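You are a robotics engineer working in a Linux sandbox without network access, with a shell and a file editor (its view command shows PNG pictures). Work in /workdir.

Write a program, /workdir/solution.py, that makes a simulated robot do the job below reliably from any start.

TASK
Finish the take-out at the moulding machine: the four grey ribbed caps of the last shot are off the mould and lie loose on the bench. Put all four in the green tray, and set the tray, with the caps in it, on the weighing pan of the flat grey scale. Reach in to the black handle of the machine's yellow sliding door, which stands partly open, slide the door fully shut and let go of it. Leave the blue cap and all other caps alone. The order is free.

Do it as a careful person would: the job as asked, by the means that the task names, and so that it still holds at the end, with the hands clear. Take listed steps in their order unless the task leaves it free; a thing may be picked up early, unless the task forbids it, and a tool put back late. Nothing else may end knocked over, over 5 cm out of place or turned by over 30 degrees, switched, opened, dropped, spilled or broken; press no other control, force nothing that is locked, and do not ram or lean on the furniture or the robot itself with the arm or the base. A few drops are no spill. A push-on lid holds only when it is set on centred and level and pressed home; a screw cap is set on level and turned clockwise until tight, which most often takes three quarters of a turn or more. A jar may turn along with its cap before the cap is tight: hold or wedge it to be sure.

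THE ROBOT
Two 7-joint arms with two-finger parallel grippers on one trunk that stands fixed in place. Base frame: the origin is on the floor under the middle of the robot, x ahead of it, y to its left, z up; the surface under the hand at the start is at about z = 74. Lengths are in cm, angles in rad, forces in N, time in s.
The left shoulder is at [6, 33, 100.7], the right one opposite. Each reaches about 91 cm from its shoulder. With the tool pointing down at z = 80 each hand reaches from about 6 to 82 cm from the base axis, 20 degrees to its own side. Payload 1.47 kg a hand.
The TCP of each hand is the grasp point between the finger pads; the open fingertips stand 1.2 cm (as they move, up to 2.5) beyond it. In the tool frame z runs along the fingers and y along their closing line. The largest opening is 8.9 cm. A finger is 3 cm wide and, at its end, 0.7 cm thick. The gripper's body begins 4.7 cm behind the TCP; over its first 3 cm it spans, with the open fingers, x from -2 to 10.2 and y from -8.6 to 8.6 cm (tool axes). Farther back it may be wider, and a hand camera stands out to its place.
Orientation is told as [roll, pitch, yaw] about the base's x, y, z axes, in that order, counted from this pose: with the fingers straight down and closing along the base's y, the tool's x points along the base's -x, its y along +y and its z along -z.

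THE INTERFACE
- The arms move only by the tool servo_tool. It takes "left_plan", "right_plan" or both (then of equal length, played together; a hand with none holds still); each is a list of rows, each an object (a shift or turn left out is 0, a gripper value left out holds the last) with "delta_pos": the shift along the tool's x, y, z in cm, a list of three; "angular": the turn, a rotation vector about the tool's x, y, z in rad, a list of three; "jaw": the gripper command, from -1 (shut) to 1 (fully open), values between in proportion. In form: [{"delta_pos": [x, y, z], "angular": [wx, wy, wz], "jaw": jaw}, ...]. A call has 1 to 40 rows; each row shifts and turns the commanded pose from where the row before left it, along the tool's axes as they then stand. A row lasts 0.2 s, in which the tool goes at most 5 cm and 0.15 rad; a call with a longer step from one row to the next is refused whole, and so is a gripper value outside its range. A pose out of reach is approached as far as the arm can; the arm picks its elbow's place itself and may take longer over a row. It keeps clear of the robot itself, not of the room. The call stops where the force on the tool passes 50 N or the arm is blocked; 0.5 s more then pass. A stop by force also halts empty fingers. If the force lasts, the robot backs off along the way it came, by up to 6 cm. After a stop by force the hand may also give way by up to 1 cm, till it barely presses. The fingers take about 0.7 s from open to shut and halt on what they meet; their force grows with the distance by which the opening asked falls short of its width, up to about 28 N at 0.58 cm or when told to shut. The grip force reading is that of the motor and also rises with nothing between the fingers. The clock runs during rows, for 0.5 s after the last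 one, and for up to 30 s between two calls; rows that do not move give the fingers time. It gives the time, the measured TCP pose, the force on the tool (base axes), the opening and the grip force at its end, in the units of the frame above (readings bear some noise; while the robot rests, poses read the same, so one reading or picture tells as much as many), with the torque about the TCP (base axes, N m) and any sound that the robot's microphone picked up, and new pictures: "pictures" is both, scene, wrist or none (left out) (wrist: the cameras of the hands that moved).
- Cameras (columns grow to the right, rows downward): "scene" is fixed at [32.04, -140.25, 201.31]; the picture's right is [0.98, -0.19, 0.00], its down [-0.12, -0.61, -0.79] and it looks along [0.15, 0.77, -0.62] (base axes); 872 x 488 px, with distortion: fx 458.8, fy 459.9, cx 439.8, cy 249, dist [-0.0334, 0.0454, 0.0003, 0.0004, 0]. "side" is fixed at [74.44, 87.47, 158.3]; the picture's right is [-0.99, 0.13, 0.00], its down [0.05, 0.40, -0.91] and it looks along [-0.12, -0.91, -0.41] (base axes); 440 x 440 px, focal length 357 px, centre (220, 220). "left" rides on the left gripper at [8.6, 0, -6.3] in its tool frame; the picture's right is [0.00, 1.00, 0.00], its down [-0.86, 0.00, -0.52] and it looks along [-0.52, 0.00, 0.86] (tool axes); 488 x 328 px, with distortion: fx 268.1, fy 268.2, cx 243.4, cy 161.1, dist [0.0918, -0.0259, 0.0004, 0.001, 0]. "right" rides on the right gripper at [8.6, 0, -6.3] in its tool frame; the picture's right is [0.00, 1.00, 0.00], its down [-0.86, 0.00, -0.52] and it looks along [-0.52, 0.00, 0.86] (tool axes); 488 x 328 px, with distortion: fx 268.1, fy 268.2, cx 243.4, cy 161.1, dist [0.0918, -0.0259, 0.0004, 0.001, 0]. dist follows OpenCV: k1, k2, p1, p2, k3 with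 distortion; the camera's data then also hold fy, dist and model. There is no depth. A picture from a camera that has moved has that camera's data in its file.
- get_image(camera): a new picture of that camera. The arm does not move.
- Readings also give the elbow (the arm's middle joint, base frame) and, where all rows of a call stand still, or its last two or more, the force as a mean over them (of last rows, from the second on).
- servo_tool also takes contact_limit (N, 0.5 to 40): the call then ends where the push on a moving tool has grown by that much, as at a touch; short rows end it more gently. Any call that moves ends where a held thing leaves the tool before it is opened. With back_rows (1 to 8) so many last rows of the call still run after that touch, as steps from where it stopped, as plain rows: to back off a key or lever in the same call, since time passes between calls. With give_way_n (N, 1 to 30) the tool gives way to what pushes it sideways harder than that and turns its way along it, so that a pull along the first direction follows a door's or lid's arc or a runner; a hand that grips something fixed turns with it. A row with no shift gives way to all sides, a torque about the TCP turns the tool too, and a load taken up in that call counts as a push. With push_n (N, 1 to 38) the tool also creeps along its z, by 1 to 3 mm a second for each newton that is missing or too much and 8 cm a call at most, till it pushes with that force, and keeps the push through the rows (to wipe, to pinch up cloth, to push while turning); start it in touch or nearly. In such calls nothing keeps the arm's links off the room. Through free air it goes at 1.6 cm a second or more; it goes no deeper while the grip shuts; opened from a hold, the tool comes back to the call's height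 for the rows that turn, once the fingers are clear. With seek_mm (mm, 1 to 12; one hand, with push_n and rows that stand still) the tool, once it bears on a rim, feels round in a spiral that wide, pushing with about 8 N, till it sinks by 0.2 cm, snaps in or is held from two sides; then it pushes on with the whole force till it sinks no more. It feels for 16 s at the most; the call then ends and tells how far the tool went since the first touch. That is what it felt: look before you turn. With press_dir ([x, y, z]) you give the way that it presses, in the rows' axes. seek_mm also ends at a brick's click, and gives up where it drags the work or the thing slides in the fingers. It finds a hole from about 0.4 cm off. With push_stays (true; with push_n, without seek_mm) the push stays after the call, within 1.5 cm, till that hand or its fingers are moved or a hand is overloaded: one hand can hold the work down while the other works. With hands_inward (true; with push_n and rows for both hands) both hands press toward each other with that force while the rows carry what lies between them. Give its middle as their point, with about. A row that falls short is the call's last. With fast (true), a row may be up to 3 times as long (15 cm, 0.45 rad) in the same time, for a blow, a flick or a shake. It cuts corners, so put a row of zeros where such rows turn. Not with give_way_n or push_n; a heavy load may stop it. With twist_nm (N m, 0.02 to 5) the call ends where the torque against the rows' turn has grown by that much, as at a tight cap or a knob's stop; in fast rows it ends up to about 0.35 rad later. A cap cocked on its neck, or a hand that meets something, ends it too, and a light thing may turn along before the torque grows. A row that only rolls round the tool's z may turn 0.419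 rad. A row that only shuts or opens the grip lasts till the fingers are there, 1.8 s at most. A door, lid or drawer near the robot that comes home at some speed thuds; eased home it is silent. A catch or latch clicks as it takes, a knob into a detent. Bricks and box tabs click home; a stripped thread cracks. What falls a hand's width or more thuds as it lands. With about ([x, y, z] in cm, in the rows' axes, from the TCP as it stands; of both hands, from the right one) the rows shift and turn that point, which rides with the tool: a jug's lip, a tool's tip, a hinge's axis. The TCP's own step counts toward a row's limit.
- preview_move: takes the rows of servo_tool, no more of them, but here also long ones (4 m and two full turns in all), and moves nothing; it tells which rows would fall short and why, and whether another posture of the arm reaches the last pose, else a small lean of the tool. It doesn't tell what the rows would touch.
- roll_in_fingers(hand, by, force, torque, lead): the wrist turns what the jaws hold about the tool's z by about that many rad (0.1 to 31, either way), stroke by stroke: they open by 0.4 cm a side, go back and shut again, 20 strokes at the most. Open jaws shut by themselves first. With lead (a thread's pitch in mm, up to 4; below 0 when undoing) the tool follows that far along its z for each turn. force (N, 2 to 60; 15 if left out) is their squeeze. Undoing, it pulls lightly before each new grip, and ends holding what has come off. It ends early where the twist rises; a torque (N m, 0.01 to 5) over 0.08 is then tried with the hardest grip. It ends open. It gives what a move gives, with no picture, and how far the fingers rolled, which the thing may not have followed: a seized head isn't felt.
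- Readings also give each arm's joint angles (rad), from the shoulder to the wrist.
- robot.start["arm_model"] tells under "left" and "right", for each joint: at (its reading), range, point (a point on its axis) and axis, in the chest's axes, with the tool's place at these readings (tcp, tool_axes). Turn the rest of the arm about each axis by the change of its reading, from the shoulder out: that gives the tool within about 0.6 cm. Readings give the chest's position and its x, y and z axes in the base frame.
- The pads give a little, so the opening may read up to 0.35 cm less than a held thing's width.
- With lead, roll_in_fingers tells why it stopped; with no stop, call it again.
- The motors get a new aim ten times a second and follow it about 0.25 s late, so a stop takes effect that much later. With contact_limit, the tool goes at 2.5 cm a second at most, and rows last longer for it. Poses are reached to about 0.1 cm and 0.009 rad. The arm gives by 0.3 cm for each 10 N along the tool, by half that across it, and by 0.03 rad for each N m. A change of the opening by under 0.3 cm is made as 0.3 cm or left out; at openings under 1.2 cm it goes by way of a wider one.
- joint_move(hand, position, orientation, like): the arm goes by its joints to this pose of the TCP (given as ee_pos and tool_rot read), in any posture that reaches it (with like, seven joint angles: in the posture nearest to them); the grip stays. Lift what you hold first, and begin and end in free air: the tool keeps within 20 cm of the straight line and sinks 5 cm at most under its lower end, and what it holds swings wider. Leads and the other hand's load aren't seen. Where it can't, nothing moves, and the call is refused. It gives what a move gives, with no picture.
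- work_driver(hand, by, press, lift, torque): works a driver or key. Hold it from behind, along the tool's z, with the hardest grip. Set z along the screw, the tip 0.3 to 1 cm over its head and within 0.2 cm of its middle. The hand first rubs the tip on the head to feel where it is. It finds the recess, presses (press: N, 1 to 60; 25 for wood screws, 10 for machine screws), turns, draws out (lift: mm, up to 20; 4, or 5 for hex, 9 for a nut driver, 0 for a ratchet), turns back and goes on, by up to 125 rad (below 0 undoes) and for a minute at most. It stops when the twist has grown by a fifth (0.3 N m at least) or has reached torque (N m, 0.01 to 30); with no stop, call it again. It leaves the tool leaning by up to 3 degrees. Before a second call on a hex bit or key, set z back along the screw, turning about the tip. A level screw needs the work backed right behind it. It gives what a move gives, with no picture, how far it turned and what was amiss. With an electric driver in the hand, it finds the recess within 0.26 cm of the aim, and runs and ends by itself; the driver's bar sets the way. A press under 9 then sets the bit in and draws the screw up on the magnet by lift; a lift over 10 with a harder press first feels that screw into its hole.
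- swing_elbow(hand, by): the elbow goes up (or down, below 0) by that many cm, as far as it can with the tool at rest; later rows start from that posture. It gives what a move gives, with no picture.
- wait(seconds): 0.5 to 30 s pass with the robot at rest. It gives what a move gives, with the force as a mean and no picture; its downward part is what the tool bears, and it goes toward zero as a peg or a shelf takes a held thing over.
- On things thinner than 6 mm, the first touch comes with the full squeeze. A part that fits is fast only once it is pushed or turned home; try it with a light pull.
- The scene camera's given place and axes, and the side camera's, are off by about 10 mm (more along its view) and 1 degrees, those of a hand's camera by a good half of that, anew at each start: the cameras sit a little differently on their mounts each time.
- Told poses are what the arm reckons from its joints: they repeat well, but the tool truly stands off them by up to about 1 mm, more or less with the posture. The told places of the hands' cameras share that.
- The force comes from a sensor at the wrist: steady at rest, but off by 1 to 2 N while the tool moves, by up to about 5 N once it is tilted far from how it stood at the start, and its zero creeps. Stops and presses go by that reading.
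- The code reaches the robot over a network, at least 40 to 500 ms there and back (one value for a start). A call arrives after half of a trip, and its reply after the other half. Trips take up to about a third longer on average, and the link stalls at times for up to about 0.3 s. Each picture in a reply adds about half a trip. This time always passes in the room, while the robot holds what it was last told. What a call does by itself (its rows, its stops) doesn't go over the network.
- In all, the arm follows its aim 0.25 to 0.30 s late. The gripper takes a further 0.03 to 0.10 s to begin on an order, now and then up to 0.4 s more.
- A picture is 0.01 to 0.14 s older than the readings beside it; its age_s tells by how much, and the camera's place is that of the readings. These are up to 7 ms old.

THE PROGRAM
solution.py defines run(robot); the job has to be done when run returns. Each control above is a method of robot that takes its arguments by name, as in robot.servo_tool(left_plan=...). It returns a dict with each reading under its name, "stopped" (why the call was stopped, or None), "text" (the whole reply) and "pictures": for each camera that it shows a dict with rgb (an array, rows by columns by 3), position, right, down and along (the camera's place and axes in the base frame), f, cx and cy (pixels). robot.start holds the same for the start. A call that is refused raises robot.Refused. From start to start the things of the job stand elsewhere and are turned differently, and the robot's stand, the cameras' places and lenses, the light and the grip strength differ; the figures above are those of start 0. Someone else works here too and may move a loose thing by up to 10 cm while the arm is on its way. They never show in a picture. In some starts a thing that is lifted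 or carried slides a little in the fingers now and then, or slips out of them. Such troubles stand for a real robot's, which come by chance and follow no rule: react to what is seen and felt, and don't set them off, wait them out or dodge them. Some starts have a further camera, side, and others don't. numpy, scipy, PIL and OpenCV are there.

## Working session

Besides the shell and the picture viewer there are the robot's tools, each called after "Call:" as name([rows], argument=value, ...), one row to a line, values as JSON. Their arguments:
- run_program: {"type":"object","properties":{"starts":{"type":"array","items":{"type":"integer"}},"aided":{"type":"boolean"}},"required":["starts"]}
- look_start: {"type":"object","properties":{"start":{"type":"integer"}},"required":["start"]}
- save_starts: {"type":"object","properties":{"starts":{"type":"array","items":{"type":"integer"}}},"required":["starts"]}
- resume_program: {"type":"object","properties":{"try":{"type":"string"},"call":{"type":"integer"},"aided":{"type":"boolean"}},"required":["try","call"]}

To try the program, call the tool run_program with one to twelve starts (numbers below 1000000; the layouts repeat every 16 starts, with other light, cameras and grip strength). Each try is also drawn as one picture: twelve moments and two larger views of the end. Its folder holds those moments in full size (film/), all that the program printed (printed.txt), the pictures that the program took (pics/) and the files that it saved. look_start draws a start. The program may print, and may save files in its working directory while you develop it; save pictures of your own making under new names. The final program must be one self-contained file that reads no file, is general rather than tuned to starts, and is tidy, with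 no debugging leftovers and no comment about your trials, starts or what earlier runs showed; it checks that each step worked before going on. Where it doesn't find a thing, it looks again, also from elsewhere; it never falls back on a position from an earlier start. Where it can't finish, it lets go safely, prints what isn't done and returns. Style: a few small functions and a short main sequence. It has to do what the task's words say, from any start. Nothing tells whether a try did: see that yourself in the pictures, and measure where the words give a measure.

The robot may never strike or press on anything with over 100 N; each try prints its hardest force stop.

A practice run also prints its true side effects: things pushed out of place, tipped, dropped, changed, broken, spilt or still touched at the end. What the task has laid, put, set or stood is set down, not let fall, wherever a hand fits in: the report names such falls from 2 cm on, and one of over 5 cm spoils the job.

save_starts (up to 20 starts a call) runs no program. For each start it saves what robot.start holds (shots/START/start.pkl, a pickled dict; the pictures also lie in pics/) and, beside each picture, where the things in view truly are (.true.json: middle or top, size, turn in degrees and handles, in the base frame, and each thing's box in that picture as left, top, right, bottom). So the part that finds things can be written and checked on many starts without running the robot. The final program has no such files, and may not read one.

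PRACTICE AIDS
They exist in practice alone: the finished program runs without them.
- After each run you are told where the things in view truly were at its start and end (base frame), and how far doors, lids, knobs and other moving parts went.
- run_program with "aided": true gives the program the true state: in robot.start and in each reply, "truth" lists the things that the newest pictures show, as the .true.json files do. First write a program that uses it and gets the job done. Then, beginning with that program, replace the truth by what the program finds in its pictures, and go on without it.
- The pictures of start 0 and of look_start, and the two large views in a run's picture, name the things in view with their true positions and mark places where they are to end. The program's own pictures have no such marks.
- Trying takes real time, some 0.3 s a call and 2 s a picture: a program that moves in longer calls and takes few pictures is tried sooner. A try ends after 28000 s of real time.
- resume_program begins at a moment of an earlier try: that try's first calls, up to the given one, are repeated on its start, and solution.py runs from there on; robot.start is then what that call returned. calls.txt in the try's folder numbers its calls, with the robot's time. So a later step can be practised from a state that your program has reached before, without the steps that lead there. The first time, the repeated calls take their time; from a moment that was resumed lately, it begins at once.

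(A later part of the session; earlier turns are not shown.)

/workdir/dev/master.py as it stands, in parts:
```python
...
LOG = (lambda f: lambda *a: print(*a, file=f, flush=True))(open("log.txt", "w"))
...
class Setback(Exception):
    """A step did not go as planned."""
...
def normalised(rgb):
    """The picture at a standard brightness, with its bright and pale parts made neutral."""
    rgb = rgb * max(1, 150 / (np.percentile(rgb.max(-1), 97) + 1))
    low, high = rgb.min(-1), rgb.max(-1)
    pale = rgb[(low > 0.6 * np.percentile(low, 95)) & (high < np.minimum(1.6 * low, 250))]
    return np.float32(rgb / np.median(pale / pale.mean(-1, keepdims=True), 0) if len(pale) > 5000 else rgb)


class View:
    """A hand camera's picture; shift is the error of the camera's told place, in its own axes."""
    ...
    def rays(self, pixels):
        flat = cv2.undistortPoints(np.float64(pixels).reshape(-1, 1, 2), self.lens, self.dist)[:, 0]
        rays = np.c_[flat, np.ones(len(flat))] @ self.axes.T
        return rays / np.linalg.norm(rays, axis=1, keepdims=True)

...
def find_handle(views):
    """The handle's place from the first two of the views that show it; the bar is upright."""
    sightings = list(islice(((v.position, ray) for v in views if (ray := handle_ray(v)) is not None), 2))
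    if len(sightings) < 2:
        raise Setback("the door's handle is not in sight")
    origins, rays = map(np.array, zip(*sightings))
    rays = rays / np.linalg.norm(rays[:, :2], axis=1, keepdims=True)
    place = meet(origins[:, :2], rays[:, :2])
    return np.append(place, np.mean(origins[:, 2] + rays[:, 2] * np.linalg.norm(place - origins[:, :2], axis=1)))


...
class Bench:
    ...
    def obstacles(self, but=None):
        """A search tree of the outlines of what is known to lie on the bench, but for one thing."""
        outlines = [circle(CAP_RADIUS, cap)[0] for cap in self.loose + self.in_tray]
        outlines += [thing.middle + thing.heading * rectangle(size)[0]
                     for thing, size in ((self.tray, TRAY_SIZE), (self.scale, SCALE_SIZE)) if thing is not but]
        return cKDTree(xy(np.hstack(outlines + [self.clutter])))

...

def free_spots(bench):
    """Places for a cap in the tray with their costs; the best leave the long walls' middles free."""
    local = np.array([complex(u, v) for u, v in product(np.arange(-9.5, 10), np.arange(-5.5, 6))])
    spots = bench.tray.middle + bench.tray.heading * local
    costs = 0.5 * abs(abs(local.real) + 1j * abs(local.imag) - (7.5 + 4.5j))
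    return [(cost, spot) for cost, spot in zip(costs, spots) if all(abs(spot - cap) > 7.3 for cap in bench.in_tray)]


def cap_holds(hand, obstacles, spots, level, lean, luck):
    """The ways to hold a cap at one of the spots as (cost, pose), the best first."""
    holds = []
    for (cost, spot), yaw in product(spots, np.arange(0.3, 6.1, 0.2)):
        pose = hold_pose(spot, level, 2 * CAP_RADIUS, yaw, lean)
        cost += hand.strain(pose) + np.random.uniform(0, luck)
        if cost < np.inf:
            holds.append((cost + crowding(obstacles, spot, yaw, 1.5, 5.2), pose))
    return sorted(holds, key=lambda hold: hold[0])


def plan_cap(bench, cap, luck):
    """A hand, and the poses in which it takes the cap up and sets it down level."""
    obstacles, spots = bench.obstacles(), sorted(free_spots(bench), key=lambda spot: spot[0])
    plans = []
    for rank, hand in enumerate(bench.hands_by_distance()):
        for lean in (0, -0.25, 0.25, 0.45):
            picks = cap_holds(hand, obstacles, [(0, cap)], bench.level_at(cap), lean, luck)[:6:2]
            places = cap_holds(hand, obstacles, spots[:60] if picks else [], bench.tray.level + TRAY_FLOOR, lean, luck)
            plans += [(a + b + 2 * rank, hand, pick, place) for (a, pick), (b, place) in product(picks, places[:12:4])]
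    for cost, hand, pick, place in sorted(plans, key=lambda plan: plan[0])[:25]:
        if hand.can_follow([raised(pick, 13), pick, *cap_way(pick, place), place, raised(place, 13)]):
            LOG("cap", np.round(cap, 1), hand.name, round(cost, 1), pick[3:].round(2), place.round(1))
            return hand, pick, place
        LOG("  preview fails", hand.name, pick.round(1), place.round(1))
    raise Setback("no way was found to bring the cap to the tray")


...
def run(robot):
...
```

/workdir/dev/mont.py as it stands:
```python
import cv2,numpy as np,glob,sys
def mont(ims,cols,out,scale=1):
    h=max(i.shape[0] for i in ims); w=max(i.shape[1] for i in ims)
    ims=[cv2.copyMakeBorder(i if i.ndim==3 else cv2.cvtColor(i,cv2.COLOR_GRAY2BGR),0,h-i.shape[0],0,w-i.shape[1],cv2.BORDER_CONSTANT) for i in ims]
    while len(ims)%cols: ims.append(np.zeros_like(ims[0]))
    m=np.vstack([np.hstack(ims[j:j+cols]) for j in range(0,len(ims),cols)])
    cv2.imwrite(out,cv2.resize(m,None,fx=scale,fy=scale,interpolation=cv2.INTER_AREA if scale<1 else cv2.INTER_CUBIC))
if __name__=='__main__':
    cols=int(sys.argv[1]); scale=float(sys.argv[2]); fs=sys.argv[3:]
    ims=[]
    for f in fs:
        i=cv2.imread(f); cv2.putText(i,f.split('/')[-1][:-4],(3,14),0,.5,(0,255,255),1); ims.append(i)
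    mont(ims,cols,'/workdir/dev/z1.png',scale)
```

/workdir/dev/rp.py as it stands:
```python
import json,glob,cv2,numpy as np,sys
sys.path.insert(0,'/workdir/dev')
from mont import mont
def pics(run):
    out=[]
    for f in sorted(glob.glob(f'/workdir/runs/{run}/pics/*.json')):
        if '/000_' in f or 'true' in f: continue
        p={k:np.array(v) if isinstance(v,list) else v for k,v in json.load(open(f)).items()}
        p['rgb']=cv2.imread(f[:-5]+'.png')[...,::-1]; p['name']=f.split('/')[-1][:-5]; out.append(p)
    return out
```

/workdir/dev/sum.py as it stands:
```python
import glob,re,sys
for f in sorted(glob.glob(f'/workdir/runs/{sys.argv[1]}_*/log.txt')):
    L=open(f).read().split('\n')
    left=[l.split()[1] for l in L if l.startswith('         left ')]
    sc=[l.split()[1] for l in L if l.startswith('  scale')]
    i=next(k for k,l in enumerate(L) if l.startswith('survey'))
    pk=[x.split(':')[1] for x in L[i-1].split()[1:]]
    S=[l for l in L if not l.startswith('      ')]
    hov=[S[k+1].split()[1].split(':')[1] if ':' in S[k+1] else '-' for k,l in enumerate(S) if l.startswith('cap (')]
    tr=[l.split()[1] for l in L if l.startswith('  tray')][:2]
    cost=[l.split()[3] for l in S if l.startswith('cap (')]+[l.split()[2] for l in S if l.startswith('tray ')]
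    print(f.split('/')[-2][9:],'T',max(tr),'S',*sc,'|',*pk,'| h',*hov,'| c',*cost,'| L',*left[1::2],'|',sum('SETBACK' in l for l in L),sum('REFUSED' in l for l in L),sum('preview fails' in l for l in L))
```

```bash
cd /workdir/dev && sed -i 's/np.minimum(1.6 \* low, 250)/np.minimum(2 * low, 250)/' master.py && python3 t39.py | grep new; python3 t37.py 021_start604,021_start607,021_start601 none,orange,blue master;  python3 t35.py | grep -v _v2 | grep -v same
```

```text
door new 146 med 0.013 p90 0.035 start608/035_right:0.06 start2067/036_right:0.07 start2092/034_right:0.08 start601/025_left:0.12
survey new 376 med 0.001 p90 0.003 start2067/031_right:0.01 start606/028_right:0.01 start2067/028_right:0.01 start2092/027_right:0.01
insp new 454 med 0.002 p90 0.010 start2067/806_right:0.01 start2067/639_right:0.01 start2067/351_right:0.01 start2067/975_right:0.01
hover new 125 med 0.006 p90 0.024 start999998/199_right:0.04 start610/175_right:0.04 start2067/1208_left:0.20 start2067/1232_left:0.20
604 none    er cal22 [0.1 0.7 0.8][-0.  -0.7  0.3] T0.90 54.6-2.0j S0.77 50.8-56.6j C 0.74 0.67 0.51 0.38 n01234 h 0.48 0.44 0.49 0.50
604 orange  er cal22 [0.1 0.7 0.8][-0.  -0.7  0.3] T0.90 54.6-2.0j S0.77 50.8-56.6j C 0.73 0.66 0.51 0.38 n01234 h 0.48 0.44 0.49 0.50
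604 blue    er cal22 [0.1 0.7 0.8][-0.  -0.7  0.3] T0.90 54.6-2.0j S0.77 50.8-56.6j C 0.74 0.66 0.51 0.38 n01234 h 0.48 0.44 0.49 0.50
607 none    er cal22 [ 0.1 -0.2 -1. ][-0.   0.2  0.8] T0.89 44.0+34.4j S0.69 50.8+3.2j C 0.76 0.74 0.71 0.70 n01234 h 0.47 0.50 0.51 0.51
607 orange  er cal22 [ 0.1 -0.2 -1. ][-0.   0.2  0.8] T0.89 44.0+34.4j S0.69 50.8+3.2j C 0.75 0.74 0.71 0.70 n01234 h 0.47 0.50 0.51 0.51
607 blue    er cal22 [ 0.1 -0.2 -1. ][-0.   0.2  0.8] T0.89 44.0+34.4j S0.69 50.8+3.2j C 0.76 0.74 0.71 0.70 n01234 h 0.47 0.50 0.51 0.51
601 none    er cal22 [0.6 0.2 0.2][-0.1 -0.9 -0.5] T0.88 51.0+33.0j S0.6 51.0+3.6j C 0.68 0.68 0.65 0.55 n01234 h 0.57 0.59 0.51 0.62
601 orange  er cal22 [0.6 0.2 0.2][-0.1 -0.9 -0.5] T0.88 51.0+33.0j S0.6 51.0+3.6j C 0.68 0.68 0.65 0.57 n01234 h 0.57 0.59 0.52 0.62
601 blue    er cal22 [0.6 0.2 0.2][-0.1 -0.9 -0.5] T0.88 51.0+33.0j S0.6 51.0+3.6j C 0.68 0.68 0.65 0.57 n01234 h 0.57 0.59 0.52 0.62
('bright', 'master', 'new') 2 ['start210/013_left', 'start2/013_left']
('bright', 'master', 'off') 5 ['start203/026_left', 'start207/028_left', 'start601/027_left', 'start602/053_right']
('orange', 'master', 'off') 2 ['start601/025_left', 'start601/027_left']
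```

```bash
cd /workdir/dev && python3 - <<'E'
s=open('master.py').read()
old=s[s.index('def free_spots'):s.index('def cap_holds')]
new='''def free_spots(bench, cap):
    """Places in the tray with their costs: the corners leave room to hold the tray, and the far ones go first."""
    local = np.array([complex(u, v) for u, v in product(np.arange(-9.5, 10), np.arange(-5.5, 6))])
    spots = bench.tray.middle + bench.tray.heading * local
    nearness = abs(spots - cap).max() - abs(spots - cap)
    costs = 0.5 * abs(abs(local.real) + 1j * abs(local.imag) - (7.5 + 4.5j)) + 0.05 * nearness
    free = [(cost, spot) for cost, spot in zip(costs, spots) if all(abs(spot - other) > 7.3 for other in bench.in_tray)]
    return sorted(free, key=lambda option: option[0])


'''
s=s.replace(old,new)
s=s.replace('obstacles, spots = bench.obstacles(), sorted(free_spots(bench), key=lambda spot: spot[0])','obstacles, spots = bench.obstacles(), free_spots(bench, cap)')
old='''    return np.append(place, np.mean(origins[:, 2] + rays[:, 2] * np.linalg.norm(place - origins[:, :2], axis=1)))
'''
new='''    distances = ((place - origins[:, :2]) * rays[:, :2]).sum(1)
    heights = origins[:, 2] + rays[:, 2] * distances
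    LOG("  sightings", distances.round(1), heights.round(1))
    if np.ptp(heights) > 5 or not 10 < distances.min() < 70:
        raise Setback("the views of the handle do not agree")
    return np.append(place, heights.mean())
'''
assert old in s
s=s.replace(old,new)
open('master.py','w').write(s)
E
cat > t40.py <<'E'
import sys
from rp import *
import master
from master import *
from multiprocessing import Pool
def job(run):
    log=[]; master.LOG=lambda *a: log.append(' '.join(map(str,a[1:])))
    P=[p for p in pics(run) if p['along'][2]>-.7 and p['position'][2]>125]
    far=[View(p,np.zeros(3)) for p in P if p['position'][0]<52]; near=[View(p,np.zeros(3)) for p in P if p['position'][0]>=52]
    for V in (far,near[:2],near[2:]):
        try: find_handle(V)
        except Setback as e: log.append(str(e))
    return run[4:]+' '+' | '.join(log)
if __name__=='__main__':
    runs=[r.split('/')[-1] for r in sorted(glob.glob('/workdir/runs/021_*')+glob.glob('/workdir/runs/029_*')+glob.glob('/workdir/runs/016_*'))]
    with Pool(2) as pool: print('\n'.join(pool.map(job,runs)))
E
python3 t40.py
```

```text
start200 [45.9 49.1] [121.3 121.6] | [28.6 28.6] [122.3 122.3] | [27.7 27.5] [122.4 122.3]
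start201 [46.6 49.6] [121.6 121.4] | [29.2 29.3] [122.1 122. ] | [28.9 28.8] [122.  122.1]
start202 [48.9 46.1] [122.2 121.7] | [29.7 29.5] [122.  122.2] | [29.3 29.2] [122.  121.9]
start203 [46.6 50. ] [121.6 121.7] | [28.9 28.8] [122.3 122.3] | [27.7 27.9] [122.4 122.4]
start204 [51.1 45.4] [122.9 122.4] | [30.4 30.1] [122.2 122.2] | [27.3 27.6] [122.7 122.6]
start205 [50.  47.3] [121.  120.6] | [28.3 28.2] [121.6 121.6] | [28.7 28.6] [121.7 121.8]
start206 [48.3 44.1] [123.  123.6] | [32.8 32.6] [122.2 122.2] | [29.5 29.7] [122.3 122.3]
start207 [47.9 51. ] [120.3 120.5] | [28.1 28. ] [121.4 121.5] | [29.4 29.5] [121.3 121.5]
start208 [56.7 51.2] [120.1 119.5] | [26.2 26.3] [121.5 121.5] | [29.5 29.5] [121.3 121.1]
start209 [46.9 50.1] [121.6 121.5] | [28.9 29. ] [122.  122.1] | [28.9 28.7] [122.3 122.3]
start210 [47.1 44.3] [122.4 122.1] | [30.6 30.7] [121.7 122. ] | [28.  28.2] [122.  122.2]
start211 [48.1 43.7] [123.8 123. ] | [32.2 32.1] [121.6 121.6] | [28.4 28.5] [122.3 122.3]
start0 [54.  48.4] [120.7 122.5] | [28.8 28.7] [123.1 123. ] | [29. 29.] [123.  122.9]
start2 [47.3 44.6] [122.7 122. ] | [29.5 29.5] [122.5 122.5] | [27.4 27.4] [122.6 122.5]
start601 [46.7 50.3] [121.5 121.3] | [29.1 29. ] [122.2 122.1] | [28.7 29. ] [122.2 122.1]
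start602 [46.6 44. ] [123.3 122.7] | [31.2 31.3] [122.2 122.3] | [28.9 28.8] [122.1 122.1]
start603 [46.8 50. ] [121.2 121. ] | [29.2 29.2] [121.6 121.7] | [29.  28.9] [121.7 121.6]
start604 [53.8 48.1] [122.1 120.3] | [28.  28.1] [121.5 121.6] | [28.3 28.2] [121.6 121.5]
start605 [46.9 44.2] [122.8 122.1] | [31.5 31.5] [121.5 121.4] | [28.6 29. ] [121.9 121.7]
start606 [52.8 48.4] [121.3 120.2] | [27.3 27.3] [121.7 121.7] | [28.7 28.3] [121.6 121.5]
start607 [47.5 50.6] [120.5 120.5] | [28.9 28.9] [121.2 121.3] | [29.7 29.9] [121.2 121.2]
start608 [52.7 46.8] [121.1 121.5] | [30.8 30.8] [121.1 121.2] | [29.6 29.7] [121.2 121.2]
start609 [46.1 49.3] [121.8 121.5] | [28.3 28.5] [122.6 122.5] | [28.1 28. ] [122.6 122.4]
start610 [51.4 48.5] [121.5 121.5] | [25.5 25.6] [123.9 123.8] | [27.6 27.1] [123.5 123.6]
start2036 [51.  46.6] [121.2 120.4] | [28.5 28.4] [121.4 121.4] | [28.3 28.2] [121.5 121.4]
start2065 [45.8 49.4] [122.1 121.8] | [29.6 29.3] [122.2 122.3] | [28.4 28.5] [122.3 122.3]
start2067 [49.2 44.7] [123.1 123.6] | [31.7 31.7] [122.5 122.6] | [29.3 29.4] [122.7 122.7]
start2092 [53.8 48.1] [122.6 122.1] | [29.2 29.4] [122.7 122.9] | [29.6 29.6] [122.6 122.8]
start400010 [51.1 48.3] [121.4 120.5] | [28.3 28.5] [121.7 121.8] | [29.9 30.2] [121.4 121.5]
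start609 [46.2 49.3] [121.8 121.6] | [28.8 28.7] [122.5 122.4] | [28.3 28.2] [122.5 122.4]
start713 [46.1 49.6] [121.4 121.5] | [28.9 28.9] [122.4 122.2] | [28.2 28.1] [122.2 122.2]
start999998 [50.3 45.8] [122.9 122.2] | [29.4 29.3] [122.7 122.8] | [28.4 28.3] [122.6 122.7]
```

```bash
cd /workdir && cp dev/master.py solution.py
```

```text
(no output)
```

Call:
run_program(starts=[800,801,802,803,804,805,806,807,808,809,810,811])

```text
start 800: the program ran to its end; ended at 308 s after 160 calls; force stops 0; side effects: none; picture: runs/030_start800/film.png
truly, at the start (base frame, cm): moulded cap from the upper near mould core middle [21.4, -24.4, 75.3], turned -103.0 degrees; green cap tray middle [65.3, -9.1, 75.7], turned 171.0 degrees; moulded cap from the upper far mould core middle [33.0, -46.6, 75.3], turned -151.0 degrees; moulded cap from the lower near mould core middle [39.1, -23.7, 75.3], turned 122.0 degrees; moulded cap from the lower far mould core middle [26.8, -63.6, 75.3], turned -29.0 degrees; bench scale pan top [52.8, -57.0, 75.8], turned -90.0 degrees; yellow safety door middle [95.6, 23.6, 151.0], slid to 20.0 (shut 0.0, open 82.0)
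truly, at the end (base frame, cm): moulded cap from the upper near mould core middle [50.1, -64.5, 77.5], turned -58.0 degrees; green cap tray middle [54.5, -57.0, 77.5], turned 90.0 degrees; moulded cap from the upper far mould core middle [58.7, -49.4, 77.5], turned -152.0 degrees; moulded cap from the lower near mould core middle [49.9, -49.6, 77.5], turned 75.0 degrees; moulded cap from the lower far mould core middle [59.2, -64.0, 77.5], turned -6.0 degrees; bench scale pan top [52.8, -57.0, 75.8], turned -90.0 degrees; yellow safety door middle [95.6, 3.6, 151.0], slid to 0.0 (shut 0.0, open 82.0)
truly, parts that move: yellow safety door slides from 0 (shut) to 820 (open) mm: 200 at the start, 0 to 200 on the way, 0 at the end; mould open key slides from 0 (shut) to 2 (open) mm: -0 at the start, -0 to -0 on the way, -0 at the end; nozzle in key slides from 0 (shut) to 2 (open) mm: -0 at the start, -0 to -0 on the way, -0 at the end; semi-auto key slides from 0 (shut) to 2 (open) mm: -0 at the start, -0 to -0 on the way, -0 at the end; lube key slides from 0 (shut) to 2 (open) mm: -0 at the start, -0 to -0 on the way, -0 at the end; cycle start key slides from 0 (shut) to 2 (open) mm: -0 at the start, -0 to -0 on the way, -0 at the end; temperature minus key slides from 0 (shut) to 2 (open) mm: -0 at the start, -0 to -0 on the way, -0 at the end; dose minus key slides from 0 (shut) to 2 (open) mm: -0 at the start, -0 to -0 on the way, -0 at the end

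start 801: the program ran to its end; ended at 304 s after 152 calls; force stops 0; side effects: none; picture: runs/030_start801/film.png
truly, at the start (base frame, cm): moulded cap from the upper near mould core middle [22.5, 50.4, 75.3], turned 144.0 degrees; green cap tray middle [50.7, 42.2, 75.7], turned 71.0 degrees; moulded cap from the upper far mould core middle [22.4, 29.4, 75.3], turned -68.0 degrees; moulded cap from the lower near mould core middle [51.0, 18.9, 75.3], turned -7.0 degrees; moulded cap from the lower far mould core middle [39.4, -18.4, 75.3], turned -142.0 degrees; bench scale pan top [52.8, 3.0, 75.8], turned -90.0 degrees; yellow safety door middle [95.6, 83.6, 151.0], slid to 20.0 (shut 0.0, open 82.0)
truly, at the end (base frame, cm): moulded cap from the upper near mould core middle [59.7, -4.2, 77.5], turned 173.0 degrees; green cap tray middle [55.0, 3.1, 77.5], turned 91.0 degrees; moulded cap from the upper far mould core middle [59.6, 10.8, 77.5], turned -39.0 degrees; moulded cap from the lower near mould core middle [50.5, 11.0, 77.5], turned 58.0 degrees; moulded cap from the lower far mould core middle [50.8, -4.3, 77.5], turned -66.0 degrees; bench scale pan top [52.8, 3.0, 75.8], turned -90.0 degrees; yellow safety door middle [95.6, 63.6, 151.0], slid to -0.0 (shut 0.0, open 82.0)
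truly, parts that move: yellow safety door slides from 0 (shut) to 820 (open) mm: 200 at the start, -0 to 200 on the way, -0 at the end; nozzle in key slides from 0 (shut) to 2 (open) mm: -0 at the start, -0 to -0 on the way, -0 at the end; temperature minus key slides from 0 (shut) to 2 (open) mm: -0 at the start, -0 to -0 on the way, -0 at the end; dose minus key slides from 0 (shut) to 2 (open) mm: -0 at the start, -0 to -0 on the way, -0 at the end; speed page key slides from 0 (shut) to 2 (open) mm: -0 at the start, -0 to -0 on the way, -0 at the end; temp page key slides from 0 (shut) to 2 (open) mm: -0 at the start, -0 to -0 on the way, -0 at the end; emergency stop button slides from 0 (shut) to 6 (open) mm: 0 at the start, 0 to 0 on the way, 0 at the end; power off button slides from 0 (shut) to 3 (open) mm: -0 at the start, -0 to -0 on the way, -0 at the end

start 802: the program ran to its end; ended at 310 s after 160 calls; force stops 0; side effects: none; picture: runs/030_start802/film.png
truly, at the start (base frame, cm): moulded cap from the upper near mould core middle [33.2, -16.1, 75.3], turned 78.0 degrees; green cap tray middle [49.0, -15.0, 75.7], turned -90.0 degrees; moulded cap from the upper far mould core middle [21.0, -21.1, 75.3], turned -145.0 degrees; moulded cap from the lower near mould core middle [33.9, -36.8, 75.3], turned -90.0 degrees; moulded cap from the lower far mould core middle [21.1, -43.9, 75.3], turned 121.0 degrees; bench scale pan top [52.8, -47.0, 75.8], turned -90.0 degrees; yellow safety door middle [95.6, 33.6, 151.0], slid to 20.0 (shut 0.0, open 82.0)
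truly, at the end (base frame, cm): moulded cap from the upper near mould core middle [59.4, -39.7, 77.5], turned 90.0 degrees; green cap tray middle [54.7, -47.0, 77.5], turned -90.0 degrees; moulded cap from the upper far mould core middle [59.5, -54.5, 77.5], turned 169.0 degrees; moulded cap from the lower near mould core middle [50.3, -40.0, 77.5], turned -45.0 degrees; moulded cap from the lower far mould core middle [50.5, -54.8, 77.5], turned -125.0 degrees; bench scale pan top [52.8, -47.0, 75.8], turned -90.0 degrees; yellow safety door middle [95.6, 13.6, 151.0], slid to -0.0 (shut 0.0, open 82.0)
truly, parts that move: yellow safety door slides from 0 (shut) to 820 (open) mm: 200 at the start, -0 to 200 on the way, -0 at the end; mould open key slides from 0 (shut) to 2 (open) mm: -0 at the start, -0 to -0 on the way, -0 at the end; lube key slides from 0 (shut) to 2 (open) mm: -0 at the start, -0 to -0 on the way, -0 at the end; cycle start key slides from 0 (shut) to 2 (open) mm: -0 at the start, -0 to -0 on the way, -0 at the end; temperature minus key slides from 0 (shut) to 2 (open) mm: -0 at the start, -0 to -0 on the way, -0 at the end; dose minus key slides from 0 (shut) to 2 (open) mm: -0 at the start, -0 to -0 on the way, -0 at the end; speed page key slides from 0 (shut) to 2 (open) mm: -0 at the start, -0 to -0 on the way, -0 at the end; temp page key slides from 0 (shut) to 2 (open) mm: -0 at the start, -0 to -0 on the way, -0 at the end

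start 803: the program ran to its end; ended at 305 s after 161 calls; force stops 0; side effects: none; picture: runs/030_start803/film.png
truly, at the start (base frame, cm): moulded cap from the upper near mould core middle [35.0, 7.5, 75.3], turned -142.0 degrees; green cap tray middle [45.1, -14.4, 75.7], turned 178.0 degrees; moulded cap from the upper far mould core middle [23.0, -15.3, 75.3], turned -94.0 degrees; moulded cap from the lower near mould core middle [47.3, -38.3, 75.3], turned -54.0 degrees; moulded cap from the lower far mould core middle [27.5, -47.7, 75.3], turned -171.0 degrees; bench scale pan top [52.8, -52.0, 75.8], turned -90.0 degrees; yellow safety door middle [95.6, 28.6, 151.0], slid to 20.0 (shut 0.0, open 82.0)
truly, at the end (base frame, cm): moulded cap from the upper near mould core middle [51.0, -58.8, 77.5], turned 131.0 degrees; green cap tray middle [54.6, -51.4, 77.5], turned 91.0 degrees; moulded cap from the upper far mould core middle [59.7, -43.5, 77.5], turned -170.0 degrees; moulded cap from the lower near mould core middle [50.5, -43.7, 77.5], turned -15.0 degrees; moulded cap from the lower far mould core middle [59.7, -58.4, 77.5], turned -166.0 degrees; bench scale pan top [52.8, -52.0, 75.8], turned -90.0 degrees; yellow safety door middle [95.6, 8.6, 151.0], slid to -0.0 (shut 0.0, open 82.0)
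truly, parts that move: yellow safety door slides from 0 (shut) to 820 (open) mm: 200 at the start, -0 to 200.1 on the way, -0 at the end; temp page key slides from 0 (shut) to 2 (open) mm: -0 at the start, -0 to -0 on the way, -0 at the end; emergency stop button slides from 0 (shut) to 6 (open) mm: 0 at the start, 0 to 0 on the way, 0 at the end; power off button slides from 0 (shut) to 3 (open) mm: -0 at the start, -0 to -0 on the way, -0 at the end; ejector retract key slides from 0 (shut) to 2 (open) mm: -0 at the start, -0 to -0 on the way, -0 at the end; slow jog key slides from 0 (shut) to 2 (open) mm: -0 at the start, -0 to -0 on the way, -0 at the end; motor key slides from 0 (shut) to 2 (open) mm: -0 at the start, -0 to -0 on the way, -0 at the end; air blow key slides from 0 (shut) to 2 (open) mm: -0 at the start, -0 to -0 on the way, -0 at the end

start 804: the program ran to its end; ended at 329 s after 160 calls; force stops 0; side effects: none; picture: runs/030_start804/film.png
truly, at the start (base frame, cm): moulded cap from the upper near mould core middle [21.0, -17.7, 75.3], turned 162.0 degrees; green cap tray middle [49.0, -20.0, 75.7], turned -90.0 degrees; moulded cap from the upper far mould core middle [31.0, -29.9, 75.3], turned -116.0 degrees; moulded cap from the lower near mould core middle [29.4, -18.6, 75.3], turned 172.0 degrees; moulded cap from the lower far mould core middle [25.7, -50.9, 75.3], turned -52.0 degrees; bench scale pan top [52.8, -52.0, 75.8], turned -90.0 degrees; yellow safety door middle [95.6, 28.6, 151.0], slid to 20.0 (shut 0.0, open 82.0)
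truly, at the end (base frame, cm): moulded cap from the upper near mould core middle [49.7, -59.6, 77.5], turned 70.0 degrees; green cap tray middle [54.4, -52.2, 77.5], turned -90.0 degrees; moulded cap from the upper far mould core middle [58.8, -44.6, 77.5], turned -94.0 degrees; moulded cap from the lower near mould core middle [58.5, -59.6, 77.5], turned 137.0 degrees; moulded cap from the lower far mould core middle [49.8, -44.6, 77.5], turned 17.0 degrees; bench scale pan top [52.8, -52.0, 75.8], turned -90.0 degrees; yellow safety door middle [95.6, 8.6, 151.0], slid to -0.0 (shut 0.0, open 82.0)
truly, parts that move: yellow safety door slides from 0 (shut) to 820 (open) mm: 200 at the start, 0 to 200 on the way, -0 at the end; mould open key slides from 0 (shut) to 2 (open) mm: -0 at the start, -0 to -0 on the way, -0 at the end; nozzle in key slides from 0 (shut) to 2 (open) mm: -0 at the start, -0 to -0 on the way, -0 at the end; semi-auto key slides from 0 (shut) to 2 (open) mm: -0 at the start, -0 to -0 on the way, -0 at the end; lube key slides from 0 (shut) to 2 (open) mm: -0 at the start, -0 to -0 on the way, -0 at the end; cycle start key slides from 0 (shut) to 2 (open) mm: -0 at the start, -0 to -0 on the way, -0 at the end; temperature minus key slides from 0 (shut) to 2 (open) mm: -0 at the start, -0 to -0 on the way, -0 at the end; dose minus key slides from 0 (shut) to 2 (open) mm: -0 at the start, -0 to -0 on the way, -0 at the end

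start 805: the program ran to its end; ended at 297 s after 152 calls; force stops 0; side effects: none; picture: runs/030_start805/film.png
truly, at the start (base frame, cm): moulded cap from the upper near mould core middle [30.7, 55.0, 75.3], turned -48.0 degrees; green cap tray middle [50.8, 28.3, 75.7], turned 84.0 degrees; moulded cap from the upper far mould core middle [28.1, 38.8, 75.3], turned 46.0 degrees; moulded cap from the lower near mould core middle [26.7, 28.9, 75.3], turned -126.0 degrees; moulded cap from the lower far mould core middle [35.0, -1.2, 75.3], turned 81.0 degrees; bench scale pan top [52.8, 3.0, 75.8], turned -90.0 degrees; yellow safety door middle [95.6, 83.6, 151.0], slid to 20.0 (shut 0.0, open 82.0)
truly, at the end (base frame, cm): moulded cap from the upper near mould core middle [58.7, -4.6, 77.5], turned -88.0 degrees; green cap tray middle [54.4, 2.9, 77.5], turned 90.0 degrees; moulded cap from the upper far mould core middle [49.4, -4.6, 77.5], turned 7.0 degrees; moulded cap from the lower near mould core middle [58.8, 10.0, 77.5], turned -109.0 degrees; moulded cap from the lower far mould core middle [49.7, 10.4, 77.5], turned 98.0 degrees; bench scale pan top [52.8, 3.0, 75.8], turned -90.0 degrees; yellow safety door middle [95.6, 63.6, 151.0], slid to -0.0 (shut 0.0, open 82.0)
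truly, parts that move: yellow safety door slides from 0 (shut) to 820 (open) mm: 200 at the start, -0 to 200 on the way, -0 at the end; nozzle in key slides from 0 (shut) to 2 (open) mm: -0 at the start, -0 to -0 on the way, -0 at the end; temperature minus key slides from 0 (shut) to 2 (open) mm: -0 at the start, -0 to -0 on the way, -0 at the end; dose minus key slides from 0 (shut) to 2 (open) mm: -0 at the start, -0 to -0 on the way, -0 at the end; speed page key slides from 0 (shut) to 2 (open) mm: -0 at the start, -0 to -0 on the way, -0 at the end; temp page key slides from 0 (shut) to 2 (open) mm: -0 at the start, -0 to -0 on the way, -0 at the end; emergency stop button slides from 0 (shut) to 6 (open) mm: 0 at the start, 0 to 0 on the way, 0 at the end; count page key slides from 0 (shut) to 2 (open) mm: -0 at the start, -0 to -0 on the way, -0 at the end

start 806: the program ran to its end; ended at 336 s after 152 calls; force stops 0; side effects: none; picture: runs/030_start806/film.png
truly, at the start (base frame, cm): moulded cap from the upper near mould core middle [27.7, 49.7, 75.3], turned -15.0 degrees; green cap tray middle [49.0, 35.0, 75.7], turned -90.0 degrees; moulded cap from the upper far mould core middle [28.6, 13.9, 75.3], turned -111.0 degrees; moulded cap from the lower near mould core middle [34.5, -3.7, 75.3], turned 64.0 degrees; moulded cap from the lower far mould core middle [21.4, 3.8, 75.3], turned 55.0 degrees; bench scale pan top [52.8, 3.0, 75.8], turned -90.0 degrees; yellow safety door middle [95.6, 83.6, 151.0], slid to 20.0 (shut 0.0, open 82.0)
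truly, at the end (base frame, cm): moulded cap from the upper near mould core middle [59.4, -4.8, 77.5], turned -49.0 degrees; green cap tray middle [54.9, 3.0, 77.5], turned -90.0 degrees; moulded cap from the upper far mould core middle [50.5, -4.7, 77.5], turned -77.0 degrees; moulded cap from the lower near mould core middle [59.5, 10.4, 77.5], turned 88.0 degrees; moulded cap from the lower far mould core middle [50.7, 10.2, 77.5], turned 169.0 degrees; bench scale pan top [52.8, 3.0, 75.8], turned -90.0 degrees; yellow safety door middle [95.6, 63.6, 151.0], slid to -0.0 (shut 0.0, open 82.0)
truly, parts that move: yellow safety door slides from 0 (shut) to 820 (open) mm: 200 at the start, -0 to 200 on the way, -0 at the end; temp page key slides from 0 (shut) to 2 (open) mm: -0 at the start, -0 to -0 on the way, -0 at the end; emergency stop button slides from 0 (shut) to 6 (open) mm: 0 at the start, 0 to 0 on the way, 0 at the end; count page key slides from 0 (shut) to 2 (open) mm: -0 at the start, -0 to -0 on the way, -0 at the end; power off button slides from 0 (shut) to 3 (open) mm: -0 at the start, -0 to -0 on the way, -0 at the end; ejector retract key slides from 0 (shut) to 2 (open) mm: -0 at the start, -0 to -0 on the way, -0 at the end; slow jog key slides from 0 (shut) to 2 (open) mm: -0 at the start, -0 to -0 on the way, -0 at the end; air blow key slides from 0 (shut) to 2 (open) mm: -0 at the start, -0 to -0 on the way, -0 at the end

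start 807: the program ran to its end; ended at 344 s after 160 calls; force stops 0; side effects: none; picture: runs/030_start807/film.png
truly, at the start (base frame, cm): moulded cap from the upper near mould core middle [32.7, -10.9, 75.3], turned 7.0 degrees; green cap tray middle [63.8, -0.3, 75.7], turned -53.0 degrees; moulded cap from the upper far mould core middle [26.3, -28.5, 75.3], turned 145.0 degrees; moulded cap from the lower near mould core middle [23.2, -45.8, 75.3], turned -164.0 degrees; moulded cap from the lower far mould core middle [41.2, -35.5, 75.3], turned -35.0 degrees; bench scale pan top [52.8, -52.0, 75.8], turned -90.0 degrees; yellow safety door middle [95.6, 28.6, 151.0], slid to 20.0 (shut 0.0, open 82.0)
truly, at the end (base frame, cm): moulded cap from the upper near mould core middle [49.7, -59.8, 77.5], turned -65.0 degrees; green cap tray middle [54.3, -52.2, 77.5], turned -90.0 degrees; moulded cap from the upper far mould core middle [49.9, -44.4, 77.5], turned 130.0 degrees; moulded cap from the lower near mould core middle [58.7, -44.4, 77.5], turned 136.0 degrees; moulded cap from the lower far mould core middle [58.5, -59.7, 77.5], turned -39.0 degrees; bench scale pan top [52.8, -52.0, 75.8], turned -90.0 degrees; yellow safety door middle [95.6, 8.6, 151.0], slid to -0.0 (shut 0.0, open 82.0)
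truly, parts that move: yellow safety door slides from 0 (shut) to 820 (open) mm: 200 at the start, -0 to 200 on the way, -0 at the end; mould open key slides from 0 (shut) to 2 (open) mm: -0 at the start, -0 to -0 on the way, -0 at the end; nozzle in key slides from 0 (shut) to 2 (open) mm: -0 at the start, -0 to -0 on the way, -0 at the end; semi-auto key slides from 0 (shut) to 2 (open) mm: -0 at the start, -0 to -0 on the way, -0 at the end; lube key slides from 0 (shut) to 2 (open) mm: -0 at the start, -0 to -0 on the way, -0 at the end; cycle start key slides from 0 (shut) to 2 (open) mm: -0 at the start, -0 to -0 on the way, -0 at the end; mould close key slides from 0 (shut) to 2 (open) mm: -0 at the start, -0 to -0 on the way, -0 at the end; manual mode key slides from 0 (shut) to 2 (open) mm: -0 at the start, -0 to -0 on the way, -0 at the end

start 808: the program ran to its end; ended at 360 s after 199 calls; force stops 0; side effects: none; picture: runs/030_start808/film.png
truly, at the start (base frame, cm): moulded cap from the upper near mould core middle [26.6, 48.8, 75.3], turned 161.0 degrees; green cap tray middle [51.4, 40.2, 75.7], turned -105.0 degrees; moulded cap from the upper far mould core middle [23.0, 26.8, 75.3], turned 168.0 degrees; moulded cap from the lower near mould core middle [26.4, 17.1, 75.3], turned -49.0 degrees; moulded cap from the lower far mould core middle [21.4, -11.6, 75.3], turned -102.0 degrees; bench scale pan top [52.8, 3.0, 75.8], turned -90.0 degrees; yellow safety door middle [95.6, 83.6, 151.0], slid to 20.0 (shut 0.0, open 82.0)
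truly, at the end (base frame, cm): moulded cap from the upper near mould core middle [58.8, -5.0, 77.5], turned 131.0 degrees; green cap tray middle [54.6, 2.9, 77.5], turned -90.0 degrees; moulded cap from the upper far mould core middle [60.1, 10.5, 77.5], turned -155.0 degrees; moulded cap from the lower near mould core middle [51.2, 10.2, 77.5], turned 23.0 degrees; moulded cap from the lower far mould core middle [50.9, -3.1, 77.5], turned -23.0 degrees; bench scale pan top [52.8, 3.0, 75.8], turned -90.0 degrees; yellow safety door middle [95.6, 63.6, 151.0], slid to -0.0 (shut 0.0, open 82.0)
truly, parts that move: yellow safety door slides from 0 (shut) to 820 (open) mm: 200 at the start, -0 to 200 on the way, -0 at the end; temp page key slides from 0 (shut) to 2 (open) mm: -0 at the start, -0 to -0 on the way, -0 at the end; emergency stop button slides from 0 (shut) to 6 (open) mm: 0 at the start, 0 to 0 on the way, 0 at the end; dose plus key slides from 0 (shut) to 2 (open) mm: -0 at the start, -0 to -0 on the way, -0 at the end; count page key slides from 0 (shut) to 2 (open) mm: -0 at the start, -0 to -0 on the way, -0 at the end; power off button slides from 0 (shut) to 3 (open) mm: -0 at the start, -0 to -0 on the way, -0 at the end; speed minus key slides from 0 (shut) to 2 (open) mm: -0 at the start, -0 to -0 on the way, -0 at the end; ejector retract key slides from 0 (shut) to 2 (open) mm: -0 at the start, -0 to -0 on the way, -0 at the end
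clear_bench: stopped in row 6 (left hand): the held thing left the tool; the commanded pose is now the measured one

start 809: the program ran to its end; ended at 285 s after 152 calls; force stops 0; side effects: none; picture: runs/030_start809/film.png
truly, at the start (base frame, cm): moulded cap from the upper near mould core middle [36.4, 58.4, 75.3], turned -147.0 degrees; green cap tray middle [51.2, 32.8, 75.7], turned -97.0 degrees; moulded cap from the upper far mould core middle [23.5, 47.1, 75.3], turned -12.0 degrees; moulded cap from the lower near mould core middle [22.2, 0.1, 75.3], turned -111.0 degrees; moulded cap from the lower far mould core middle [29.3, 19.2, 75.3], turned -14.0 degrees; bench scale pan top [52.8, 3.0, 75.8], turned -90.0 degrees; yellow safety door middle [95.6, 83.6, 151.0], slid to 20.0 (shut 0.0, open 82.0)
truly, at the end (base frame, cm): moulded cap from the upper near mould core middle [49.6, -4.0, 77.5], turned 175.0 degrees; green cap tray middle [54.3, 3.3, 77.5], turned -90.0 degrees; moulded cap from the upper far mould core middle [58.4, -3.9, 77.5], turned -51.0 degrees; moulded cap from the lower near mould core middle [49.4, 11.1, 77.5], turned -47.0 degrees; moulded cap from the lower far mould core middle [58.2, 11.2, 77.5], turned 16.0 degrees; bench scale pan top [52.8, 3.0, 75.8], turned -90.0 degrees; yellow safety door middle [95.6, 63.6, 151.0], slid to 0.0 (shut 0.0, open 82.0)
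truly, parts that move: yellow safety door slides from 0 (shut) to 820 (open) mm: 200 at the start, -0 to 200 on the way, 0 at the end; mould open key slides from 0 (shut) to 2 (open) mm: -0 at the start, -0 to -0 on the way, -0 at the end; nozzle in key slides from 0 (shut) to 2 (open) mm: -0 at the start, -0 to -0 on the way, -0 at the end; semi-auto key slides from 0 (shut) to 2 (open) mm: -0 at the start, -0 to -0 on the way, -0 at the end; lube key slides from 0 (shut) to 2 (open) mm: -0 at the start, -0 to -0 on the way, -0 at the end; cycle start key slides from 0 (shut) to 2 (open) mm: -0 at the start, -0 to -0 on the way, -0 at the end; temperature minus key slides from 0 (shut) to 2 (open) mm: -0 at the start, -0 to -0 on the way, -0 at the end; dose minus key slides from 0 (shut) to 2 (open) mm: -0 at the start, -0 to -0 on the way, -0 at the end

start 810: the program ran to its end; ended at 316 s after 155 calls; force stops 0; side effects: none; picture: runs/030_start810/film.png
truly, at the start (base frame, cm): moulded cap from the upper near mould core middle [22.3, -6.5, 75.3], turned -33.0 degrees; green cap tray middle [47.9, -5.6, 75.7], turned 93.0 degrees; moulded cap from the upper far mould core middle [26.2, -18.9, 75.3], turned 0.0 degrees; moulded cap from the lower near mould core middle [47.1, -33.1, 75.3], turned 168.0 degrees; moulded cap from the lower far mould core middle [25.7, -48.6, 75.3], turned -146.0 degrees; bench scale pan top [52.8, -47.0, 75.8], turned -90.0 degrees; yellow safety door middle [95.6, 33.6, 151.0], slid to 20.0 (shut 0.0, open 82.0)
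truly, at the end (base frame, cm): moulded cap from the upper near mould core middle [59.3, -54.3, 77.5], turned -2.0 degrees; green cap tray middle [54.8, -47.0, 77.5], turned 90.0 degrees; moulded cap from the upper far mould core middle [59.5, -39.4, 77.5], turned -3.0 degrees; moulded cap from the lower near mould core middle [50.1, -54.3, 77.5], turned 130.0 degrees; moulded cap from the lower far mould core middle [50.6, -39.2, 77.5], turned -80.0 degrees; bench scale pan top [52.8, -47.0, 75.8], turned -90.0 degrees; yellow safety door middle [95.6, 13.6, 151.0], slid to -0.0 (shut 0.0, open 82.0)
truly, parts that move: yellow safety door slides from 0 (shut) to 820 (open) mm: 200 at the start, 0 to 200 on the way, -0 at the end; mould open key slides from 0 (shut) to 2 (open) mm: -0 at the start, -0 to -0 on the way, -0 at the end; nozzle in key slides from 0 (shut) to 2 (open) mm: -0 at the start, -0 to -0 on the way, -0 at the end; semi-auto key slides from 0 (shut) to 2 (open) mm: -0 at the start, -0 to -0 on the way, -0 at the end; lube key slides from 0 (shut) to 2 (open) mm: -0 at the start, -0 to -0 on the way, -0 at the end; cycle start key slides from 0 (shut) to 2 (open) mm: -0 at the start, -0 to -0 on the way, -0 at the end; temperature minus key slides from 0 (shut) to 2 (open) mm: -0 at the start, -0 to -0 on the way, -0 at the end; dose minus key slides from 0 (shut) to 2 (open) mm: -0 at the start, -0 to -0 on the way, -0 at the end

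start 811: the program ran to its end; ended at 331 s after 152 calls; force stops 0; side effects: none; picture: runs/030_start811/film.png
truly, at the start (base frame, cm): moulded cap from the upper near mould core middle [31.1, 61.6, 75.3], turned 54.0 degrees; green cap tray middle [52.8, 45.1, 75.7], turned -88.0 degrees; moulded cap from the upper far mould core middle [26.9, 29.6, 75.3], turned -50.0 degrees; moulded cap from the lower near mould core middle [29.4, -6.3, 75.3], turned 85.0 degrees; moulded cap from the lower far mould core middle [47.6, -11.0, 75.3], turned 26.0 degrees; bench scale pan top [52.8, 3.0, 75.8], turned -90.0 degrees; yellow safety door middle [95.6, 83.6, 151.0], slid to 20.0 (shut 0.0, open 82.0)
truly, at the end (base frame, cm): moulded cap from the upper near mould core middle [49.8, -4.4, 77.5], turned 5.0 degrees; green cap tray middle [54.6, 3.2, 77.5], turned -90.0 degrees; moulded cap from the upper far mould core middle [59.0, -4.4, 77.5], turned -41.0 degrees; moulded cap from the lower near mould core middle [59.1, 10.8, 77.5], turned 174.0 degrees; moulded cap from the lower far mould core middle [49.9, 10.8, 77.5], turned 104.0 degrees; bench scale pan top [52.8, 3.0, 75.8], turned -90.0 degrees; yellow safety door middle [95.6, 63.6, 151.0], slid to -0.0 (shut 0.0, open 82.0)
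truly, parts that move: yellow safety door slides from 0 (shut) to 820 (open) mm: 200 at the start, -0 to 200 on the way, -0 at the end; dose minus key slides from 0 (shut) to 2 (open) mm: -0 at the start, -0 to -0 on the way, -0 at the end; temp page key slides from 0 (shut) to 2 (open) mm: -0 at the start, -0 to -0 on the way, -0 at the end; emergency stop button slides from 0 (shut) to 6 (open) mm: 0 at the start, 0 to 0 on the way, 0 at the end; power off button slides from 0 (shut) to 3 (open) mm: -0 at the start, -0 to -0 on the way, -0 at the end; mould open key slides from 0 (shut) to 2 (open) mm: -0 at the start, -0 to -0 on the way, -0 at the end; nozzle in key slides from 0 (shut) to 2 (open) mm: -0 at the start, -0 to -0 on the way, -0 at the end; semi-auto key slides from 0 (shut) to 2 (open) mm: -0 at the start, -0 to -0 on the way, -0 at the end
```

```bash
cd /workdir && python3 dev/sum.py 030; awk '/^tray /{f=1} f' runs/030_start808/log.txt | cut -c1-200 | grep -v "err \|  gap" | sed -n '1,14p'; echo ...; awk '/SETBACK/{f=1} f' runs/030_start808/log.txt | grep -v "^      " | grep -v "  gap" | cut -c1-170; ls runs/030_start808/pics | grep png | tail -22 | tr '\n' ' '; python3 dev/mont.py 4 0.8 $(ls runs/030_start808/pics/*.png | tail -18 | sed -n '1,2p;3p;5p;11,18p')
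```

```text
800 T 0.61 S 0.79 0.84 0.48 | 0.76 0.59 0.58 0.47 | h 0.51 0.51 0.60 0.61 | c 0.6 1.1 3.1 2.5 1.7 | L 1.08 1.06 1.14 1.1 3.14 | 0 0 0
801 T 0.87 S 0.63 0.86 0.51 | 0.71 0.68 0.57 0.56 | h 0.52 0.58 0.55 0.55 | c 1.7 0.6 0.2 0.9 1.8 | L 0.96 1.13 1.12 1.24 3.71 | 0 0 0
802 T 0.84 S 0.74 0.82 0.52 | 0.78 0.73 0.64 0.59 0.57 | h 0.45 0.49 0.55 0.47 | c 0.1 0.3 1.1 2.0 1.2 | L 1.11 1.12 1.11 0.71 3.03 | 0 0 0
803 T 0.92 S 0.8 0.81 0.49 | 0.74 0.70 0.70 0.52 | h 0.53 0.50 0.48 0.47 | c 0.2 0.2 0.9 0.9 1.9 | L 1.11 1.12 1.11 1.04 3.05 | 0 0 0
804 T 0.86 S 0.77 0.82 0.48 | 0.72 0.70 0.67 0.66 | h 0.48 0.47 0.50 0.46 | c 0.1 0.4 0.2 0.8 1.2 | L 1.07 1.09 1.09 1.11 3.09 | 0 0 0
805 T 0.86 S 0.71 0.77 0.42 | 0.77 0.70 0.66 0.62 | h 0.48 0.45 0.46 0.48 | c 0.2 0.5 0.4 0.5 0.9 | L 1.14 1.17 1.13 1.09 2.98 | 0 0 0
806 T 0.88 S 0.71 0.78 0.48 | 0.70 0.70 0.69 0.68 | h 0.46 0.48 0.44 0.44 | c 0.1 0.2 0.4 1.0 0.9 | L 1.05 1.11 1.1 1.1 3.17 | 0 0 0
807 T 0.72 S 0.75 0.83 0.46 | 0.82 0.75 0.60 0.56 | h 0.53 0.50 0.48 0.58 | c 0.5 0.9 2.3 2.4 1.5 | L 1.13 1.12 1.11 1.05 3.17 | 0 0 0
808 T 0.88 S 0.74 0.88 0.75 0.88 0.51 | 0.75 0.75 0.73 0.68 | h 0.63 0.51 0.54 0.61 | c 0.1 2.1 0.3 1.0 1.6 1.6 | L 0.55 1.19 1.12 0.64 0.03 | 1 0 0
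809 T 0.88 S 0.55 0.81 0.47 | 0.70 0.70 0.68 0.60 | h 0.55 0.59 0.51 0.61 | c 0.2 0.1 0.4 0.4 1.1 | L 1.1 1.18 1.06 1.11 3.21 | 0 0 0
810 T 0.86 S 0.75 0.77 0.48 | 0.75 0.72 0.67 0.53 0.53 0.45 | h 0.46 0.44 0.47 0.46 | c 0.1 0.4 0.4 1.2 1.2 | L 1.1 1.13 1.12 1.11 3.03 | 0 0 0
811 T 0.9 S 0.6 0.82 0.47 | 0.74 0.67 0.66 0.52 | h 0.57 0.58 0.62 0.56 | c 0.2 0.8 0.5 0.2 1.1 | L 1.08 1.13 1.0 1.14 3.09 | 0 0 0
tray left 1.6 [41.43 42.78 77.3   1.32  0.  ] [44.3   3.   81.8   1.57  0.  ]
       252.9 left [ 44.31  40.19 107.17   3.14   0.54] 2.96 [0.0, 0.2, 0.0] [-0.8 -0.8  0.4  2.5  0.6  0.9 -0.7]  
       257.1 left [4.146e+01 4.270e+01 8.528e+01 1.320e+00 1.000e-02] 2.96 [0.0, 0.2, 0.0] [-0.5 -0.2  0.3  2.6  0.1  0.7 -2.2]  
  misfit 0 372
       258.1 left [41.47 42.79 82.25  1.32 -0.  ] 2.96 [0.2, 0.5, 0.0] [-0.5 -0.1  0.3  2.6  0.   0.6 -2.1]  
       262.1 left [ 4.146e+01  4.284e+01  7.740e+01  1.320e+00 -1.000e-02] 2.96 [0.0, 0.4, 0.1] [-0.5  0.1  0.2  2.6 -0.1  0.4 -2.1]  
         left 0.1
       263.1 left [ 4.144e+01  4.283e+01  7.739e+01  1.320e+00 -1.000e-02] 0.29 [-0.2, 0.3, 0.1] [-0.5  0.1  0.2  2.6 -0.1  0.4 -2.1]  
       264.8 left [41.96 39.07 81.85  1.38  0.  ] 0.0 [0.0, 0.2, 0.0] [-0.5 -0.1  0.3  2.6  0.   0.6 -2. ] stopped in row 6 (left hand): the held thing left the tool; the commanded pose is now the mea
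SETBACK clear_bench: stopped in row 6 (left hand): the held thing left the tool; the commanded pose is now the measured one
       265.8 left [41.98 39.05 81.87  1.38  0.  ] 1.61 [0.1, 0.3, -0.1] [-0.5 -0.1  0.3  2.6  0.   0.6 -2. ]  
       267.2 left [41.92 39.01 92.02  1.38  0.  ] 1.61 [0.0, 0.4, 0.0] [-0.4 -0.3  0.3  2.5  0.1  1.  -2. ]  
       269.7 left [ 35.14  51.35 122.18   3.14   0.55] 1.61 [-0.1, 0.1, 0.1] [-0.3 -0.7 -0.3  2.1  0.1  1.3 -0.6]  
       270.7 left [ 35.18  51.35 122.16   3.14   0.55] 1.61 [0.0, 0.3, -0.1] [-0.3 -0.7 -0.3  2.1  0.1  1.3 -0.6]  
...
SETBACK clear_bench: stopped in row 6 (left hand): the held thing left the tool; the commanded pose is now the measured one
  tray 0.88 (51+40j) 77.0 74.0
  tray 0.88 (50.6+40j) 77.5 75.8
  scale 0.75 (51.2+3.2j) 0.5
  peaks 46.2+35.0j:0.76 49.4+48.0j:0.71 57.8+45.4j:0.68 53.2+32.0j:0.66
  peaks 46.0+35.4j:0.71 49.2+48.2j:0.66 53.8+31.2j:0.64 58.0+46.6j:0.58
survey (51.2+3.2j) []
  tray 0.95 (51.2+40.2j) 76.5 74.0
  tray 0.78 (50.8+40.2j) 76.5 75.8
  in tray [-6. +3.7j -7.8-4.1j  7.2+3.4j  7.7-5.4j]
  scale 0.88 (51+3j) 0.0
  tray 0.96 (51.2+40.2j) 76.5 74.0
  tray 0.78 (51.2+40.2j) 76.5 75.8
  in tray [-6. +3.7j -7.8-4.1j  7.7-5.6j  7.2+3.4j]
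tray left 1.6 [41.18 42.6  77.3   1.34  0.  ] [44.3   3.   81.8   1.57  0.  ]
  misfit 0 371
  scale 0.51 (51+2.8j) -1.0
  tray 0.68 (55.4+2.2j) 90.0 74.0
  tray 0.94 (54.6+2.8j) 90.0 75.8
  in tray [-6. +3.6j -8. -4.2j  7.4+3.4j  7.6-5.4j]
117_left.png 122_left.png 135_left.png 140_left.png 152_left.png 156_left.png 159_left.png 164_left.png 175_left.png 177_left.png 181_left.png 183_left.png 190_right.png 192_right.png 196_right.png 198_right.png 204_left.png 207_left.png 210_left.png 215_left.png 227_left.png 230_left.png 
```

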